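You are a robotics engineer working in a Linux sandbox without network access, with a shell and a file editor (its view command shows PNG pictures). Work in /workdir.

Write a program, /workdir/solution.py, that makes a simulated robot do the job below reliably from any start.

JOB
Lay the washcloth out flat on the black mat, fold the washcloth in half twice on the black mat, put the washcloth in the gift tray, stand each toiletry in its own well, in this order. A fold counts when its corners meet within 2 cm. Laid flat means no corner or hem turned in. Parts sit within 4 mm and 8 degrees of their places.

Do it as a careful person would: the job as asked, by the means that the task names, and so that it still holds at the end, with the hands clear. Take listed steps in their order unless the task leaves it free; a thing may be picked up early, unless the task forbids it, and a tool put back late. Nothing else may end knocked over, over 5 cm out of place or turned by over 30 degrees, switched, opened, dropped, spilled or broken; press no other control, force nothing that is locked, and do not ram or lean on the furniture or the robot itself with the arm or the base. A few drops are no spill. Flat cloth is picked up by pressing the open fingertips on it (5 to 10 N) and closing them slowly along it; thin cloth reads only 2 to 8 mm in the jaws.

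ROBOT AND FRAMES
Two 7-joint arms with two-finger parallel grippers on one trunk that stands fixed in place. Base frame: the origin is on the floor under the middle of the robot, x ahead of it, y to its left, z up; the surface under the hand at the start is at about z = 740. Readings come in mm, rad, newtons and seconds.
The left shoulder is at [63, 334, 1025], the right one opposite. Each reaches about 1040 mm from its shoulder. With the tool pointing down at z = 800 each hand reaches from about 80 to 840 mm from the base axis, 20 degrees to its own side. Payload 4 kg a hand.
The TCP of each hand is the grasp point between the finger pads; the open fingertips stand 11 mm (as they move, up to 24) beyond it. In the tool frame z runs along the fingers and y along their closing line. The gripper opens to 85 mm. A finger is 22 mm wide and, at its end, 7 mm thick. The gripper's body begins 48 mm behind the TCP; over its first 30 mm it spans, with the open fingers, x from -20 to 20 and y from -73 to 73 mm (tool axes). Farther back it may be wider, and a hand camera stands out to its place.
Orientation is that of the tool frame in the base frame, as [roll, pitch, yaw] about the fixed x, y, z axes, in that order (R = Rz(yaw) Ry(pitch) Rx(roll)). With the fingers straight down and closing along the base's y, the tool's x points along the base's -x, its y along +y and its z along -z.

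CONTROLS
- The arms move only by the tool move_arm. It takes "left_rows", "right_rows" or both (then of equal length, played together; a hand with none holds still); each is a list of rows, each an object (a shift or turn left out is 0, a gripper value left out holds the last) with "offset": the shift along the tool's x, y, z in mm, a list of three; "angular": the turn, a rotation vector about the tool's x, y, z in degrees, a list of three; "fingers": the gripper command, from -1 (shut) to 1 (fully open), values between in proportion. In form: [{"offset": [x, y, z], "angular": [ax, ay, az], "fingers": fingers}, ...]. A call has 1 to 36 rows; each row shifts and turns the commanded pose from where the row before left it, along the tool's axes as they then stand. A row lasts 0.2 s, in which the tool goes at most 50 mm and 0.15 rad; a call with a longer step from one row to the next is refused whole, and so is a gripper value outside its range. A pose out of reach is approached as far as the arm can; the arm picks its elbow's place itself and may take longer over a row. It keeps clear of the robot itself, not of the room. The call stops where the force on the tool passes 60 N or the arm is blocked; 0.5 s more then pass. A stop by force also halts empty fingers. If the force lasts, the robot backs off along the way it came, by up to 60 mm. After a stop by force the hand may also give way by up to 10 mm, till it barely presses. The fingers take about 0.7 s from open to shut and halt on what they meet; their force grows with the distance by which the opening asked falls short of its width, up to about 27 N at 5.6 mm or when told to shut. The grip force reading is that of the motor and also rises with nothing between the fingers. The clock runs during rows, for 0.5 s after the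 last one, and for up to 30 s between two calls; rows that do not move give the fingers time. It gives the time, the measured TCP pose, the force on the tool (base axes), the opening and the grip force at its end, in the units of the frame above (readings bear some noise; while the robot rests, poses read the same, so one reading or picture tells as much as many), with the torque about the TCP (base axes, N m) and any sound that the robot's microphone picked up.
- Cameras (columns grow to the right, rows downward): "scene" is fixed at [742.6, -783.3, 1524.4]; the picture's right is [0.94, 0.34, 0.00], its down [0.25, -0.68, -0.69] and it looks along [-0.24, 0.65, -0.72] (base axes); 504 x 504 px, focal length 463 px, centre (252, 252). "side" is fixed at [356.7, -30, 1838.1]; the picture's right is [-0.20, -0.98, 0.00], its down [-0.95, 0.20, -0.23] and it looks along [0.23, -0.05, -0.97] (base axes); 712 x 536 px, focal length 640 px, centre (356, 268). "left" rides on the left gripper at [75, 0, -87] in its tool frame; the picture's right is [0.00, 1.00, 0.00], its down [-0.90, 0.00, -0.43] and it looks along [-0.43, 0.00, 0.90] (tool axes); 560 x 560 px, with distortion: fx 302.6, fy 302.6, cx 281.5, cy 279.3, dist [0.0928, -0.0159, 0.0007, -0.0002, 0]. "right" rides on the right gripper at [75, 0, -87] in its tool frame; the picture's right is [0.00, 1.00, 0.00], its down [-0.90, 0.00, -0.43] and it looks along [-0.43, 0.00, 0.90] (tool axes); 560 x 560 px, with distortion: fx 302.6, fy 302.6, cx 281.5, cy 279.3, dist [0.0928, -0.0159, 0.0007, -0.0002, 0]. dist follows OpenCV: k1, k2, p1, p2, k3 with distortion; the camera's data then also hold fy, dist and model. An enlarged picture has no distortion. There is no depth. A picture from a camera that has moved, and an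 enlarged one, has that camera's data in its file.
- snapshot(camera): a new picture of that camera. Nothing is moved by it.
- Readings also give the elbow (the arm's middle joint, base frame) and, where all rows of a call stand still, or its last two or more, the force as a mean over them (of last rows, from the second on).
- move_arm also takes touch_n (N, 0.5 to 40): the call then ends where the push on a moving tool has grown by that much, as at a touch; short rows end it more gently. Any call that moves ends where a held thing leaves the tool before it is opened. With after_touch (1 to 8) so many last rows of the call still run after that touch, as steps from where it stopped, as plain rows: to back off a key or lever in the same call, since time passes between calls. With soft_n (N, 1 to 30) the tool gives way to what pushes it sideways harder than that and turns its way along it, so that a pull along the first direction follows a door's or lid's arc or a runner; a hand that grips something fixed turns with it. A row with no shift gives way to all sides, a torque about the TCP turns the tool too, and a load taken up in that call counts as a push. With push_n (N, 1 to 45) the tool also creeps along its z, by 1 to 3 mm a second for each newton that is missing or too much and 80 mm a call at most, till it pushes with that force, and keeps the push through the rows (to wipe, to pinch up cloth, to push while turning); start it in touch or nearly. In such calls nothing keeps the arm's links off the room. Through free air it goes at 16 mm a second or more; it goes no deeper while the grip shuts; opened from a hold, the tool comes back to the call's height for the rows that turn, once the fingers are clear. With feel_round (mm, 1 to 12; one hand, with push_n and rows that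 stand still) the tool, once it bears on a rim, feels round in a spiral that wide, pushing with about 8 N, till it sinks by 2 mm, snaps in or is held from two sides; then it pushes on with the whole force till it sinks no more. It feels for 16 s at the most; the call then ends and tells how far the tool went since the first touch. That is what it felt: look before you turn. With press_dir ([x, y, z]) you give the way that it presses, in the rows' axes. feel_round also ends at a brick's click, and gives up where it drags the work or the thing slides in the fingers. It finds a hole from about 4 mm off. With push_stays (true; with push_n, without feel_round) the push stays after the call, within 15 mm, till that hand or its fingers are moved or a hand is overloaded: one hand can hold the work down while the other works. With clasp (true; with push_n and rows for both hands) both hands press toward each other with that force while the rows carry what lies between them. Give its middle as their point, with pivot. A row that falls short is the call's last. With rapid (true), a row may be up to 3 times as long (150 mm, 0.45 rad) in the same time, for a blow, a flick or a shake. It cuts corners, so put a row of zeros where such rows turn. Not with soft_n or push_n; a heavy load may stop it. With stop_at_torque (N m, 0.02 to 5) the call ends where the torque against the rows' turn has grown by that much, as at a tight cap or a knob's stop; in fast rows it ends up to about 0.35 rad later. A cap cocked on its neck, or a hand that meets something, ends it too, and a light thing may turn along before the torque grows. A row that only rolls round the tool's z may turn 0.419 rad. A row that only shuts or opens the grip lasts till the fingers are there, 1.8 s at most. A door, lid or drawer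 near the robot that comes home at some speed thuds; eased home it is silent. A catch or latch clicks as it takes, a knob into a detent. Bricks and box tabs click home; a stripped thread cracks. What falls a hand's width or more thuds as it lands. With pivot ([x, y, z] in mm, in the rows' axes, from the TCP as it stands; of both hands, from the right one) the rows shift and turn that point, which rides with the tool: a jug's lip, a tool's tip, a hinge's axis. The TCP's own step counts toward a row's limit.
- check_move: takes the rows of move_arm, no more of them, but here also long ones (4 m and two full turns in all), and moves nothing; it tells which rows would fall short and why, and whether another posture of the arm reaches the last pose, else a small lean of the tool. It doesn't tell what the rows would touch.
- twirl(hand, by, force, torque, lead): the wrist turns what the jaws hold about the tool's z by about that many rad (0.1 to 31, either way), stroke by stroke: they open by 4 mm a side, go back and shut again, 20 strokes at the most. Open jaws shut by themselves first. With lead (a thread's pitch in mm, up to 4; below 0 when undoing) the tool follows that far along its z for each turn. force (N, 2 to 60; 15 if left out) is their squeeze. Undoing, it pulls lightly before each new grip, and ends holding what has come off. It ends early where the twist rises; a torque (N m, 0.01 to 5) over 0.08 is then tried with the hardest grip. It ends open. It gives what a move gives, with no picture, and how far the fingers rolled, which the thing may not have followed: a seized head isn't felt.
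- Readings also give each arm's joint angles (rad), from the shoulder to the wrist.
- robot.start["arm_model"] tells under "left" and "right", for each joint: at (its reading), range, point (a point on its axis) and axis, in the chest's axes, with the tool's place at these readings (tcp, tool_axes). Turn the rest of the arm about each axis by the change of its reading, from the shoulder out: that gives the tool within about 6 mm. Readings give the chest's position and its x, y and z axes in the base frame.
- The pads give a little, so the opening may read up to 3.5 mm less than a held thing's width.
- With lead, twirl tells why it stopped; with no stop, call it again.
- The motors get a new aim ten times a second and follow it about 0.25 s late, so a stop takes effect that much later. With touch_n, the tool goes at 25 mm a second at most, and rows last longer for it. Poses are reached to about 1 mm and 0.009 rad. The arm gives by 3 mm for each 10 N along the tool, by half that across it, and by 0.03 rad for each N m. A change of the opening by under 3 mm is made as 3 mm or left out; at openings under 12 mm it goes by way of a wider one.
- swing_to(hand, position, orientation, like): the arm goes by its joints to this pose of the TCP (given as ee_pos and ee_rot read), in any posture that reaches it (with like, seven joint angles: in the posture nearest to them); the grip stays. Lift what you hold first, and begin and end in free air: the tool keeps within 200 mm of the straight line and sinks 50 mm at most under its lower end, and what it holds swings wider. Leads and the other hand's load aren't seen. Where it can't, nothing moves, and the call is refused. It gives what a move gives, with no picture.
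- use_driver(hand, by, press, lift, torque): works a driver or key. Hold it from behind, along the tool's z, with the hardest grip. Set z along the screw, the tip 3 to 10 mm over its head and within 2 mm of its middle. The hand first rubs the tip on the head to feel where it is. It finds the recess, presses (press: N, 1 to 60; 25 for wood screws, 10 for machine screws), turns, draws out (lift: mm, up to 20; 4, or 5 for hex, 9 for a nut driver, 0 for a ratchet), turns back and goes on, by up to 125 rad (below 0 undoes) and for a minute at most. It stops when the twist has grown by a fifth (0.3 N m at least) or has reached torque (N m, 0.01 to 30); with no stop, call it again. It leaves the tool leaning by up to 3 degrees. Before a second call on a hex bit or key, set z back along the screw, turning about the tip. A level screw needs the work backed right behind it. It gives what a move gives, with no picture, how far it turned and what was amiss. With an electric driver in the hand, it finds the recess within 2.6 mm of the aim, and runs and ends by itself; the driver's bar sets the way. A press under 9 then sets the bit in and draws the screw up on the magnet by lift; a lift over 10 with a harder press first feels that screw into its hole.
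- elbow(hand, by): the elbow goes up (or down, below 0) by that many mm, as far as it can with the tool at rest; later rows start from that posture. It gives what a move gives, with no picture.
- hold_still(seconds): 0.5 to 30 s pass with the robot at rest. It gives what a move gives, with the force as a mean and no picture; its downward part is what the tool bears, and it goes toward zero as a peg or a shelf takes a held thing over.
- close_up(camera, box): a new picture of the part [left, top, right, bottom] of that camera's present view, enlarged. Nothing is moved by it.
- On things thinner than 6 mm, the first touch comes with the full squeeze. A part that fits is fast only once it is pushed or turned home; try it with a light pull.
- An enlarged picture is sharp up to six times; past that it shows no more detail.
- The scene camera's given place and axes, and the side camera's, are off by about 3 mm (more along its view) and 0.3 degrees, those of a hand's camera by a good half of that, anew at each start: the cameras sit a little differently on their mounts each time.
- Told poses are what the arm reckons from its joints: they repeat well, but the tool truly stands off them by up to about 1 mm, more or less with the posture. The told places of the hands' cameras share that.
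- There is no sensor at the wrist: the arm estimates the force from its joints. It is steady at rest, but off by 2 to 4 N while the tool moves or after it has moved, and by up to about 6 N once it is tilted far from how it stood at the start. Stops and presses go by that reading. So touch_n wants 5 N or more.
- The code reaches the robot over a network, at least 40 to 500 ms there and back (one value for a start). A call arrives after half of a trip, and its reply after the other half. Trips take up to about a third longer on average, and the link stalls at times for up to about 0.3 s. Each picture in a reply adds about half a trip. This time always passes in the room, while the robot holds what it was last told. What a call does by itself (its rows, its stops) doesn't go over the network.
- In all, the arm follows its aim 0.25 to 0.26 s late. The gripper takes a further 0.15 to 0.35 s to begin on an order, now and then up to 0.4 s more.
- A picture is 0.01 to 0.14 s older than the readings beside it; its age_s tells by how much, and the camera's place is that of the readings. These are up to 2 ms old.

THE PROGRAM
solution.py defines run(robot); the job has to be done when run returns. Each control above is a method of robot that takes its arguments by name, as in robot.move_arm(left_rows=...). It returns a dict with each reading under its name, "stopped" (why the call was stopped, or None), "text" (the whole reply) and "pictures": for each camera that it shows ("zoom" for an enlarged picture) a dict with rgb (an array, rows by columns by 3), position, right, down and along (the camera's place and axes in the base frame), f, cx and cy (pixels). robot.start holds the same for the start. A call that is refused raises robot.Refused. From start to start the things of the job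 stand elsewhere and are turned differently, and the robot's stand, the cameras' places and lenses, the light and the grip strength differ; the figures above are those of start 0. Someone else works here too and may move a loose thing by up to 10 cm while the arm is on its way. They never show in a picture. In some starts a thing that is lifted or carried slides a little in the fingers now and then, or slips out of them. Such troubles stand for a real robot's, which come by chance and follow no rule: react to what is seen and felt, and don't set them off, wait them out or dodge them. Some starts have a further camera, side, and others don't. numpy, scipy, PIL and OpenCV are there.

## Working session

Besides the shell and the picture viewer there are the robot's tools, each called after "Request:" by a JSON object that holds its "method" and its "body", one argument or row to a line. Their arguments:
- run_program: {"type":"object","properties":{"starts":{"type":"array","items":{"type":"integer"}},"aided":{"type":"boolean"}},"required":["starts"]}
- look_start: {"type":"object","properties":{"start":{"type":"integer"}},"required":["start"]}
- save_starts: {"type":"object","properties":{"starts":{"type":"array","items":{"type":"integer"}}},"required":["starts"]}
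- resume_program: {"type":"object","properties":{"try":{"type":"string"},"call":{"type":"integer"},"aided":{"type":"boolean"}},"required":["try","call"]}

Start 0 reads:
t: 0.0
left_ee_pos: [375.4, 25.8, 1048.6]
left_ee_rot: [3.141, 0.0, -3.14]
left_force: [0.0, 0.0, 0.0]
left_torque: [0.0, 0.0, 0.0]
left_width: 85.1
left_gripper_force: 0.0
left_joint angles: [0.688, 0.321, -0.108, 1.464, 0.035, 1.358, 2.344]
left_elbow: [165.1, 249.9, 1424.0]
right_ee_pos: [504.0, -433.1, 1024.2]
right_ee_rot: [3.142, 0.0, -3.14]
right_force: [0.0, 0.0, 0.0]
right_torque: [0.0, 0.0, 0.0]
right_width: 85.1
right_gripper_force: 0.0
right_joint angles: [0.41, 0.494, 1.018, 1.492, -0.422, 1.389, -2.51]
right_elbow: [251.0, -255.9, 1392.9]
chest position: [0.1, 0.1, 1024.8]
chest axes: [[1.0, 0.0004, 0.0], [-0.0004, 1.0, 0.0], [0.0, 0.0, 1.0]]
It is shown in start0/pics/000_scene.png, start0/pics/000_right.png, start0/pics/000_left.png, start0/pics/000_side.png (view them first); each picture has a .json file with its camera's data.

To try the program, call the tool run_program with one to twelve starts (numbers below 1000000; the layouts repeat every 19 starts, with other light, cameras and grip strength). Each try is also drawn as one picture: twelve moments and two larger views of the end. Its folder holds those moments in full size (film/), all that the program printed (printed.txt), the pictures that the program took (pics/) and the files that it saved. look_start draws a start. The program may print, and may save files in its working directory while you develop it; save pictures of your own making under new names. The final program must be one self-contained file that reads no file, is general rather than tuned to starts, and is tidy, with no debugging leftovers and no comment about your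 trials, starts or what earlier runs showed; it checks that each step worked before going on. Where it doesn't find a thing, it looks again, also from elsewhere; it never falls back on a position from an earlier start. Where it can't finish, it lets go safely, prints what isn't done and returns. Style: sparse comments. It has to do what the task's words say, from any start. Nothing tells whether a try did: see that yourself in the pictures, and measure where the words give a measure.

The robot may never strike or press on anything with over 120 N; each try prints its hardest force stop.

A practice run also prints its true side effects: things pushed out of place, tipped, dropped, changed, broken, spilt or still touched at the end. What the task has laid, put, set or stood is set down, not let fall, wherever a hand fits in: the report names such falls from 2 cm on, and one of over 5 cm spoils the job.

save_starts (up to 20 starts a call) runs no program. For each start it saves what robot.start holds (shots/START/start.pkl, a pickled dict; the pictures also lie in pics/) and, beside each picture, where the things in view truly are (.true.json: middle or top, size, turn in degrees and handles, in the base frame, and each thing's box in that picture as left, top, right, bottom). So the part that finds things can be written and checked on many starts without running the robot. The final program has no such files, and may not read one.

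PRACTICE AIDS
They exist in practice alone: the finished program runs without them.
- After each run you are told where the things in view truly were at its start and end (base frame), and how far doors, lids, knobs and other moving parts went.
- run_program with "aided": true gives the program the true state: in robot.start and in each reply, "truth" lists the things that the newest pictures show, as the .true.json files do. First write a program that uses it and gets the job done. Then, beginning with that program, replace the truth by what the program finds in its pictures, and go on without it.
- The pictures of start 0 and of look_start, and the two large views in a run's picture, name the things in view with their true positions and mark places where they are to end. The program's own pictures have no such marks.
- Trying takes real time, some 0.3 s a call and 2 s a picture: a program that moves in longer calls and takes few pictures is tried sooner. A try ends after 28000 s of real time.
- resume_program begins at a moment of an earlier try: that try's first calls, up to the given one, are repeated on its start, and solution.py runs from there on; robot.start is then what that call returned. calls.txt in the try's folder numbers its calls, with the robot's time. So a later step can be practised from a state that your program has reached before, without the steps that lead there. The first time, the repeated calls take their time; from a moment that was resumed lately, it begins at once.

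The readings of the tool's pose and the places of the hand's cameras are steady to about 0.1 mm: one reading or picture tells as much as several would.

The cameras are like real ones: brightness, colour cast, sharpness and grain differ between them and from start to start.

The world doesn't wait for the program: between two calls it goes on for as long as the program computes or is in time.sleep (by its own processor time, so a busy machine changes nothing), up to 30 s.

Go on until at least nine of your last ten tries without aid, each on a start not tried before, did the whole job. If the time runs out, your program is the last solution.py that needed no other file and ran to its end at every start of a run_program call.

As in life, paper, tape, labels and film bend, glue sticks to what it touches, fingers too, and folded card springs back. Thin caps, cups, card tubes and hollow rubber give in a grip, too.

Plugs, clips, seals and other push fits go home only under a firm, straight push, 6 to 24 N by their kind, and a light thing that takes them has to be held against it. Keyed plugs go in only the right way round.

```bash
cd /workdir; ls -laR . | head -50; cat start0/pics/*.json; nproc; free -g; python3 -V; pip list 2>/dev/null
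```

```text
.:
total 16
drwxr-xr-x  4 agent agent 4096 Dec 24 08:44 .
drwxr-xr-x 22 root  root  4096 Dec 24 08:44 ..
drwxr-xr-x  2 agent agent 4096 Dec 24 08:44 pics
drwxr-xr-x  3 agent agent 4096 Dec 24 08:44 start0

./pics:
total 8
drwxr-xr-x 2 agent agent 4096 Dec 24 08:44 .
drwxr-xr-x 4 agent agent 4096 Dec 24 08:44 ..

./start0:
total 12
drwxr-xr-x 3 agent agent 4096 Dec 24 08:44 .
drwxr-xr-x 4 agent agent 4096 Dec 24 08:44 ..
drwxr-xr-x 2 agent agent 4096 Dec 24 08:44 pics

./start0/pics:
total 1732
drwxr-xr-x 2 agent agent   4096 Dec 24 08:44 .
drwxr-xr-x 3 agent agent   4096 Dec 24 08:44 ..
-rw-r--r-- 1 agent agent    271 Jan  1  1970 000_left.json
-rw-r--r-- 1 agent agent 334845 Jan  1  1970 000_left.png
-rw-r--r-- 1 agent agent    275 Jan  1  1970 000_right.json
-rw-r--r-- 1 agent agent 444130 Jan  1  1970 000_right.png
-rw-r--r-- 1 agent agent    194 Jan  1  1970 000_scene.json
-rw-r--r-- 1 agent agent 454060 Jan  1  1970 000_scene.png
-rw-r--r-- 1 agent agent    196 Jan  1  1970 000_side.json
-rw-r--r-- 1 agent agent 510197 Jan  1  1970 000_side.png
{"position": [300.3, 26.0, 1136.6], "right": [0.0014, 1.0, -0.0003], "down": [0.9028, -0.0011, 0.43], "along": [0.4301, -0.0008, -0.9028], "f": 302.6, "cx": 281.5, "cy": 279.3, "fy": 302.6, "dist": [0.0928, -0.0159, 0.0007, -0.0002, 0], "model": "radial", "age_s": 0.041}{"position": [428.2, -434.0, 1110.4], "right": [0.0004, 1.0, -0.0007], "down": [0.9028, -0.0001, 0.4303], "along": [0.4303, -0.0008, -0.9028], "f": 302.6, "cx": 281.5, "cy": 279.3, "fy": 302.6, "dist": [0.0928, -0.0159, 0.0007, -0.0002, 0], "model": "radial", "age_s": 0.024}{"position": [742.6, -783.3, 1524.4], "right": [0.9399, 0.3416, 0.0], "down": [0.2471, -0.68, -0.6903], "along": [-0.2358, 0.6488, -0.7235], "f": 463.1, "cx": 252.0, "cy": 252.0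, "age_s": 0.023}{"position": [356.7, -30.0, 1838.1], "right": [-0.2036, -0.9791, 0.0], "down": [-0.9522, 0.198, -0.2328], "along": [0.2279, -0.0474, -0.9725], "f": 640.1, "cx": 356.0, "cy": 268.0, "age_s": 0.047}2
               total        used        free      shared  buff/cache   available
Mem:               3           0           3           0           0           3
Swap:              0           0           0
Python 3.13.15
```

View /workdir/start0/pics/000_scene.png

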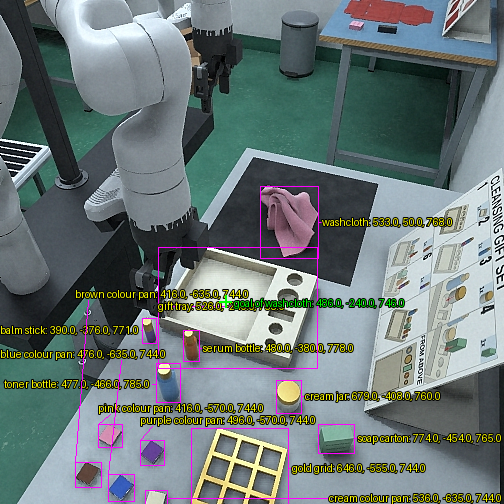

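View /workdir/start0/pics/000_side.png

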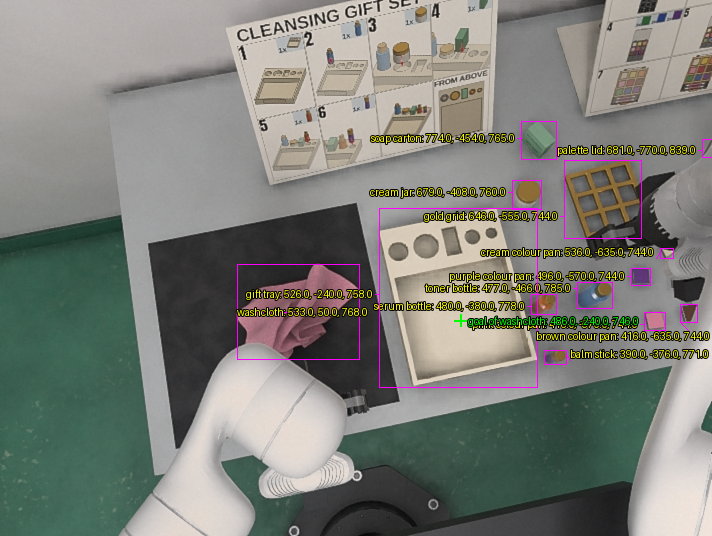

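View /workdir/start0/pics/000_left.png

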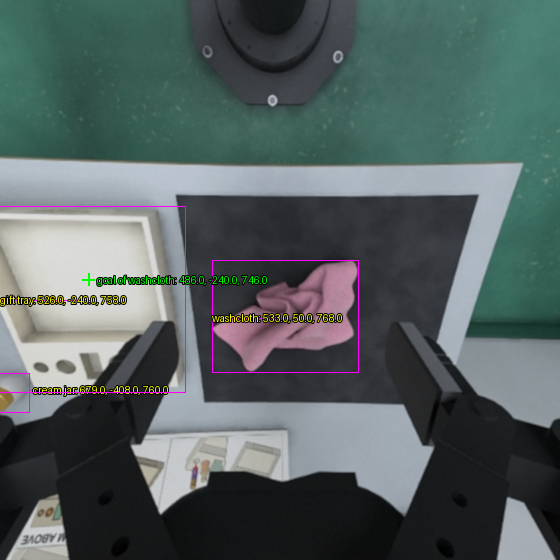

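View /workdir/start0/pics/000_right.png

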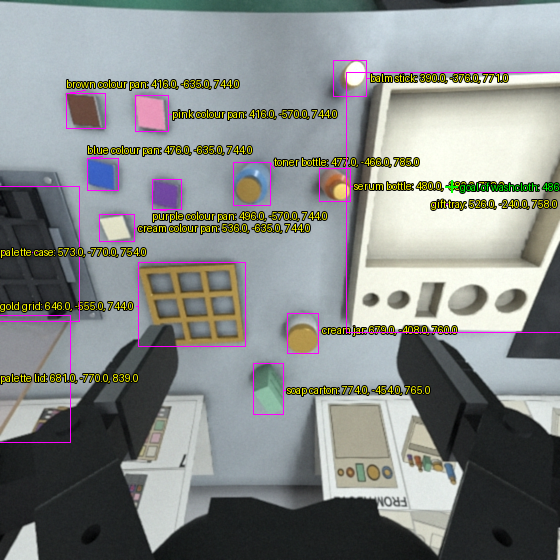

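Request:
{"method": "save_starts", "body": {
  "starts": [0,1,2,3,4,5,6,7,8,9,10,11,12,13,14,15,16,17,18,19]
}}

```text
shots/0: start.pkl, pics/000_scene.true.json, pics/000_right.true.json, pics/000_left.true.json, pics/000_side.true.json
shots/1: start.pkl, pics/000_scene.true.json, pics/000_right.true.json, pics/000_left.true.json, pics/000_side.true.json
shots/2: start.pkl, pics/000_scene.true.json, pics/000_right.true.json, pics/000_left.true.json, pics/000_side.true.json
shots/3: start.pkl, pics/000_scene.true.json, pics/000_right.true.json, pics/000_left.true.json, pics/000_side.true.json
shots/4: start.pkl, pics/000_scene.true.json, pics/000_right.true.json, pics/000_left.true.json, pics/000_side.true.json
shots/5: start.pkl, pics/000_scene.true.json, pics/000_right.true.json, pics/000_left.true.json, pics/000_side.true.json
shots/6: start.pkl, pics/000_scene.true.json, pics/000_right.true.json, pics/000_left.true.json, pics/000_side.true.json
shots/7: start.pkl, pics/000_scene.true.json, pics/000_right.true.json, pics/000_left.true.json, pics/000_side.true.json
shots/8: start.pkl, pics/000_scene.true.json, pics/000_right.true.json, pics/000_left.true.json, pics/000_side.true.json
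shots/9: start.pkl, pics/000_scene.true.json, pics/000_right.true.json, pics/000_left.true.json, pics/000_side.true.json
shots/10: start.pkl, pics/000_scene.true.json, pics/000_right.true.json, pics/000_left.true.json, pics/000_side.true.json
shots/11: start.pkl, pics/000_scene.true.json, pics/000_right.true.json, pics/000_left.true.json, pics/000_side.true.json
shots/12: start.pkl, pics/000_scene.true.json, pics/000_right.true.json, pics/000_left.true.json, pics/000_side.true.json
shots/13: start.pkl, pics/000_scene.true.json, pics/000_right.true.json, pics/000_left.true.json, pics/000_side.true.json
shots/14: start.pkl, pics/000_scene.true.json, pics/000_right.true.json, pics/000_left.true.json, pics/000_side.true.json
shots/15: start.pkl, pics/000_scene.true.json, pics/000_right.true.json, pics/000_left.true.json, pics/000_side.true.json
shots/16: start.pkl, pics/000_scene.true.json, pics/000_right.true.json, pics/000_left.true.json, pics/000_side.true.json
shots/17: start.pkl, pics/000_scene.true.json, pics/000_right.true.json, pics/000_left.true.json, pics/000_side.true.json
shots/18: start.pkl, pics/000_scene.true.json, pics/000_right.true.json, pics/000_left.true.json, pics/000_side.true.json
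shots/19: start.pkl, pics/000_scene.true.json, pics/000_right.true.json, pics/000_left.true.json, pics/000_side.true.json
```

```bash
cd /workdir; ls shots/0/pics; cat shots/0/pics/000_side.true.json; echo; cat shots/0/pics/000_left.true.json; echo; python3 -c "
import pickle
s=pickle.load(open('shots/0/start.pkl','rb'))
for k,v in s.items():
    if k=='pictures':
        for c,p in v.items(): print(c,{a:(b if a!='rgb' else (b.shape,b.dtype)) for a,b in p.items()})
    else: print(k,repr(v))
"; python3 -c "
import cv2,scipy,numpy,PIL;print(cv2.__version__,scipy.__version__,numpy.__version__,PIL.__version__)
import pkgutil;print([m.name for m in pkgutil.iter_modules() if 'site-packages' in str(m.module_finder)])"; which gcc g++ cc
```

```text
000_left.json
000_left.png
000_left.true.json
000_right.json
000_right.png
000_right.true.json
000_scene.json
000_scene.png
000_scene.true.json
000_side.json
000_side.png
000_side.true.json
{"time_s": 0.0, "things": [{"name": "washcloth", "centre": [533.0, 50.0, 768.0], "corners": [[455.0, 121.0, 757.0], [572.0, -81.0, 745.0], [621.0, -20.0, 783.0], [571.0, 128.0, 763.0]], "top_z": 807.0, "own_corners": [[538.0, 116.0, 749.0], [492.0, 31.0, 745.0], [572.0, -81.0, 745.0], [579.0, 120.0, 745.0]], "lies_open": 0.29, "box": [237, 264, 359, 359]}, {"name": "gift tray", "top": [486.0, -240.0, 746.0], "size": [194.0, 176.0], "yaw": -90.0}, {"name": "toner bottle", "centre": [477.0, -466.0, 785.0], "size": [32.0, 32.0, 90.0], "yaw": 88.0, "tilt": 0, "foot_top_z": [740.0, 830.0], "box": [577, 282, 612, 308]}, {"name": "cream jar", "centre": [679.0, -408.0, 760.0], "size": [42.0, 42.0, 40.0], "yaw": 4.0, "tilt": 0, "foot_top_z": [740.0, 780.0], "box": [512, 180, 541, 209]}, {"name": "soap carton", "centre": [774.0, -454.0, 765.0], "size": [24.0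, 48.0, 50.0], "yaw": -64.0, "tilt": 0, "foot_top_z": [740.0, 790.0], "box": [521, 121, 556, 159]}, {"name": "serum bottle", "centre": [480.0, -380.0, 778.0], "size": [25.0, 25.0, 76.0], "yaw": -102.0, "tilt": 0, "foot_top_z": [740.0, 816.0], "box": [531, 294, 556, 314]}, {"name": "balm stick", "centre": [390.0, -376.0, 771.0], "size": [18.0, 18.0, 62.0], "yaw": -16.0, "tilt": 0, "foot_top_z": [740.0, 802.0], "box": [544, 350, 566, 364]}, {"name": "purple colour pan", "centre": [496.0, -570.0, 744.0], "size": [28.0, 28.0, 8.0], "yaw": -103.0, "tilt": 0, "foot_top_z": [740.0, 748.0], "box": [631, 268, 650, 285]}, {"name": "pink colour pan", "centre": [416.0, -570.0, 744.0], "size": [28.0, 28.0, 8.0], "yaw": -96.0, "tilt": 0, "foot_top_z": [740.0, 748.0], "box": [644, 312, 665, 330]}, {"name": "gold grid", "centre": [646.0, -555.0, 744.0], "size": [122.0, 122.0, 8.0], "yaw": -87.0, "tilt": 0, "foot_top_z": [740.0, 748.0], "box": [564, 160, 641, 238]}, {"name": "gift tray", "centre": [526.0, -240.0, 758.0], "size": [210.0, 270.0, 36.0], "yaw": -90.0, "tilt": 0, "foot_top_z": [740.0, 776.0], "box": [379, 208, 537, 387]}, {"name": "blue colour pan", "centre": [476.0, -635.0, 744.0], "size": [28.0, 28.0, 8.0], "yaw": -103.0, "tilt": 0, "foot_top_z": [740.0, 748.0]}, {"name": "cream colour pan", "centre": [536.0, -635.0, 744.0], "size": [28.0, 28.0, 8.0], "yaw": -81.0, "tilt": 0, "foot_top_z": [740.0, 748.0], "box": [660, 248, 673, 258]}, {"name": "brown colour pan", "centre": [416.0, -635.0, 744.0], "size": [28.0, 28.0, 8.0], "yaw": -93.0, "tilt": 0, "foot_top_z": [740.0, 748.0], "box": [680, 304, 697, 322]}, {"name": "palette lid", "centre": [681.0, -770.0, 839.0], "handles": [[713.0, -770.0, 915.0]], "moves": "turns", "axis": [0.0, 1.0, 0.0], "pivot": [651.0, -770.0, 762.0],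 "now": 112.0, "shut_open": [0.0, 112.0], "box": [702, 139, 712, 157]}, {"name": "palette case", "centre": [573.0, -770.0, 754.0], "size": [122.0, 163.0, 21.0], "yaw": -90.0, "tilt": 0, "foot_top_z": [744.0, 765.0]}]}
{"time_s": 0.0, "things": [{"name": "washcloth", "centre": [533.0, 50.0, 768.0], "corners": [[455.0, 121.0, 757.0], [572.0, -81.0, 745.0], [621.0, -20.0, 783.0], [571.0, 128.0, 763.0]], "top_z": 807.0, "own_corners": [[538.0, 116.0, 749.0], [492.0, 31.0, 745.0], [572.0, -81.0, 745.0], [579.0, 120.0, 745.0]], "lies_open": 0.29, "box": [212, 260, 358, 372]}, {"name": "gift tray", "top": [486.0, -240.0, 746.0], "size": [194.0, 176.0], "yaw": -90.0}, {"name": "toner bottle", "centre": [477.0, -466.0, 785.0], "size": [32.0, 32.0, 90.0], "yaw": 88.0, "tilt": 0, "foot_top_z": [740.0, 830.0]}, {"name": "cream jar", "centre": [679.0, -408.0, 760.0], "size": [42.0, 42.0, 40.0], "yaw": 4.0, "tilt": 0, "foot_top_z": [740.0, 780.0], "box": [-5, 373, 29, 412]}, {"name": "soap carton", "centre": [774.0, -454.0, 765.0], "size": [24.0, 48.0, 50.0], "yaw": -64.0, "tilt": 0, "foot_top_z": [740.0, 790.0]}, {"name": "serum bottle", "centre": [480.0, -380.0, 778.0], "size": [25.0, 25.0, 76.0], "yaw": -102.0, "tilt": 0, "foot_top_z": [740.0, 816.0]}, {"name": "balm stick", "centre": [390.0, -376.0, 771.0], "size": [18.0, 18.0, 62.0], "yaw": -16.0, "tilt": 0, "foot_top_z": [740.0, 802.0]}, {"name": "purple colour pan", "centre": [496.0, -570.0, 744.0], "size": [28.0, 28.0, 8.0], "yaw": -103.0, "tilt": 0, "foot_top_z": [740.0, 748.0]}, {"name": "pink colour pan", "centre": [416.0, -570.0, 744.0], "size": [28.0, 28.0, 8.0], "yaw": -96.0, "tilt": 0, "foot_top_z": [740.0, 748.0]}, {"name": "gold grid", "centre": [646.0, -555.0, 744.0], "size": [122.0, 122.0, 8.0], "yaw": -87.0, "tilt":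 0, "foot_top_z": [740.0, 748.0]}, {"name": "gift tray", "centre": [526.0, -240.0, 758.0], "size": [210.0, 270.0, 36.0], "yaw": -90.0, "tilt": 0, "foot_top_z": [740.0, 776.0], "box": [-4, 206, 185, 392]}, {"name": "blue colour pan", "centre": [476.0, -635.0, 744.0], "size": [28.0, 28.0, 8.0], "yaw": -103.0, "tilt": 0, "foot_top_z": [740.0, 748.0]}, {"name": "cream colour pan", "centre": [536.0, -635.0, 744.0], "size": [28.0, 28.0, 8.0], "yaw": -81.0, "tilt": 0, "foot_top_z": [740.0, 748.0]}, {"name": "brown colour pan", "centre": [416.0, -635.0, 744.0], "size": [28.0, 28.0, 8.0], "yaw": -93.0, "tilt": 0, "foot_top_z": [740.0, 748.0]}, {"name": "palette lid", "centre": [681.0, -770.0, 839.0], "handles": [[713.0, -770.0, 915.0]], "moves": "turns", "axis": [0.0, 1.0, 0.0], "pivot": [651.0, -770.0, 762.0], "now": 112.0, "shut_open": [0.0, 112.0]}, {"name": "palette case", "centre": [573.0, -770.0, 754.0], "size": [122.0, 163.0, 21.0], "yaw": -90.0, "tilt": 0, "foot_top_z": [744.0, 765.0]}]}
stopped None
text 't: 0.0\nleft_ee_pos: [375.4, 25.8, 1048.6]\nleft_ee_rot: [3.141, 0.0, -3.14]\nleft_force: [0.0, 0.0, 0.0]\nleft_torque: [0.0, 0.0, 0.0]\nleft_width: 85.1\nleft_gripper_force: 0.0\nleft_joint angles: [0.688, 0.321, -0.108, 1.464, 0.035, 1.358, 2.344]\nleft_elbow: [165.1, 249.9, 1424.0]\nright_ee_pos: [504.0, -433.1, 1024.2]\nright_ee_rot: [3.142, 0.0, -3.14]\nright_force: [0.0, 0.0, 0.0]\nright_torque: [0.0, 0.0, 0.0]\nright_width: 85.1\nright_gripper_force: 0.0\nright_joint angles: [0.41, 0.494, 1.018, 1.492, -0.422, 1.389, -2.51]\nright_elbow: [251.0, -255.9, 1392.9]\nchest position: [0.1, 0.1, 1024.8]\nchest axes: [[1.0, 0.0004, 0.0], [-0.0004, 1.0, 0.0], [0.0, 0.0, 1.0]]'
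t 0.0
left_ee_pos [375.4, 25.8, 1048.6]
left_ee_rot [3.141, 0.0, -3.14]
left_force [0.0, 0.0, 0.0]
left_torque [0.0, 0.0, 0.0]
left_width 85.1
left_gripper_force 0.0
left_joint angles [0.688, 0.321, -0.108, 1.464, 0.035, 1.358, 2.344]
left_elbow [165.1, 249.9, 1424.0]
right_ee_pos [504.0, -433.1, 1024.2]
right_ee_rot [3.142, 0.0, -3.14]
right_force [0.0, 0.0, 0.0]
right_torque [0.0, 0.0, 0.0]
right_width 85.1
right_gripper_force 0.0
right_joint angles [0.41, 0.494, 1.018, 1.492, -0.422, 1.389, -2.51]
right_elbow [251.0, -255.9, 1392.9]
chest position [0.1, 0.1, 1024.8]
chest axes [[1.0, 0.0004, 0.0], [-0.0004, 1.0, 0.0], [0.0, 0.0, 1.0]]
scene {'position': array([ 742.6, -783.3, 1524.4]), 'right': array([0.9399, 0.3416, 0.    ]), 'down': array([ 0.2471, -0.68  , -0.6903]), 'along': array([-0.2358,  0.6488, -0.7235]), 'f': 463.1, 'cx': 252.0, 'cy': 252.0, 'age_s': 0.023, 'rgb': ((504, 504, 3), dtype('uint8'))}
right {'position': array([ 428.2, -434. , 1110.4]), 'right': array([ 4.e-04,  1.e+00, -7.e-04]), 'down': array([ 9.028e-01, -1.000e-04,  4.303e-01]), 'along': array([ 4.303e-01, -8.000e-04, -9.028e-01]), 'f': 302.6, 'cx': 281.5, 'cy': 279.3, 'fy': 302.6, 'dist': array([ 0.0928, -0.0159,  0.0007, -0.0002,  0.    ]), 'model': 'radial', 'age_s': 0.024, 'rgb': ((560, 560, 3), dtype('uint8'))}
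left {'position': array([ 300.3,   26. , 1136.6]), 'right': array([ 1.4e-03,  1.0e+00, -3.0e-04]), 'down': array([ 0.9028, -0.0011,  0.43  ]), 'along': array([ 4.301e-01, -8.000e-04, -9.028e-01]), 'f': 302.6, 'cx': 281.5, 'cy': 279.3, 'fy': 302.6, 'dist': array([ 0.0928, -0.0159,  0.0007, -0.0002,  0.    ]), 'model': 'radial', 'age_s': 0.041, 'rgb': ((560, 560, 3), dtype('uint8'))}
side {'position': array([ 356.7,  -30. , 1838.1]), 'right': array([-0.2036, -0.9791,  0.    ]), 'down': array([-0.9522,  0.198 , -0.2328]), 'along': array([ 0.2279, -0.0474, -0.9725]), 'f': 640.1, 'cx': 356.0, 'cy': 268.0, 'age_s': 0.047, 'rgb': ((536, 712, 3), dtype('uint8'))}
arm_model {'left': {'at': [0.68801, 0.32114, -0.10751, 1.46381, 0.03473, 1.35874, 2.34328], 'range': [[-3.05433, 3.05433], [-2.19911, 2.19911], [-3.05433, 3.05433], [0.03491, 2.53073], [-3.05433, 3.05433], [-2.04204, 2.04204], [-3.05433, 3.05433]], 'point': [[60.0, 330.0, -128.4], [63.4, 334.2, 0.0], [118.8, 296.9, 199.6], [165.5, 250.3, 399.5], [303.3, 100.0, 355.8], [375.5, 25.8, 333.5], [375.4, 25.6, 166.0]], 'axis': [[0.0, 0.0, -1.0], [0.635, 0.7725, 0.0], [0.2438, -0.2004, 0.9489], [0.71, 0.7033, -0.0339], [0.6829, -0.6995, -0.2106], [0.7156, 0.6985, 0.0], [-0.0001, 0.0001, -1.0]], 'slides': [False, False, False, False, False, False, False], 'tcp': [375.4, 25.7, 24.0], 'tool_axes': [[-1.0, -0.0008, 0.0001], [-0.0008, 1.0, 0.0001], [-0.0001, 0.0001, -1.0]]}, 'right': {'at': [0.40998, 0.49358, 1.01718, 1.49313, -0.42202, 1.38946, -2.51013], 'range': [[-3.05433, 3.05433], [-2.19911, 2.19911], [-3.05433, 3.05433], [0.03491, 2.53073], [-3.05433, 3.05433], [-2.04204, 2.04204], [-3.05433, 3.05433]], 'point': [[60.0, -330.0, -128.4], [62.1, -334.9, 0.0], [156.1, -301.1, 185.3], [250.5, -256.4, 368.0], [419.3, -372.1, 327.9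], [503.6, -433.3, 308.8], [503.8, -433.2, 141.4]], 'axis': [[0.0, 0.0, 1.0], [-0.3985, 0.9172, 0.0], [-0.4345, -0.1888, -0.8807], [0.4775, 0.7808, -0.403], [-0.7951, 0.5792, 0.18], [0.5888, 0.8083, -0.0001], [-0.0003, 0.0003, 1.0]], 'slides': [False, False, False, False, False, False, False], 'tcp': [503.8, -433.3, -0.7], 'tool_axes': [[-1.0, -0.002, -0.0003], [-0.002, 1.0, -0.0003], [0.0003, -0.0003, -1.0]]}}
4.12.0 1.16.1 2.3.5 12.3.0
['OpenGL', 'PIL', 'absl', 'etils', 'fsspec', 'glfw', 'importlib_resources', 'mujoco', 'numpy', 'scipy', 'typing_extensions', 'zipp']which: no gcc in (/usr/local/sbin:/usr/local/bin:/usr/sbin:/usr/bin:/sbin:/bin)
which: no g++ in (/usr/local/sbin:/usr/local/bin:/usr/sbin:/usr/bin:/sbin:/bin)
which: no cc in (/usr/local/sbin:/usr/local/bin:/usr/sbin:/usr/bin:/sbin:/bin)
```

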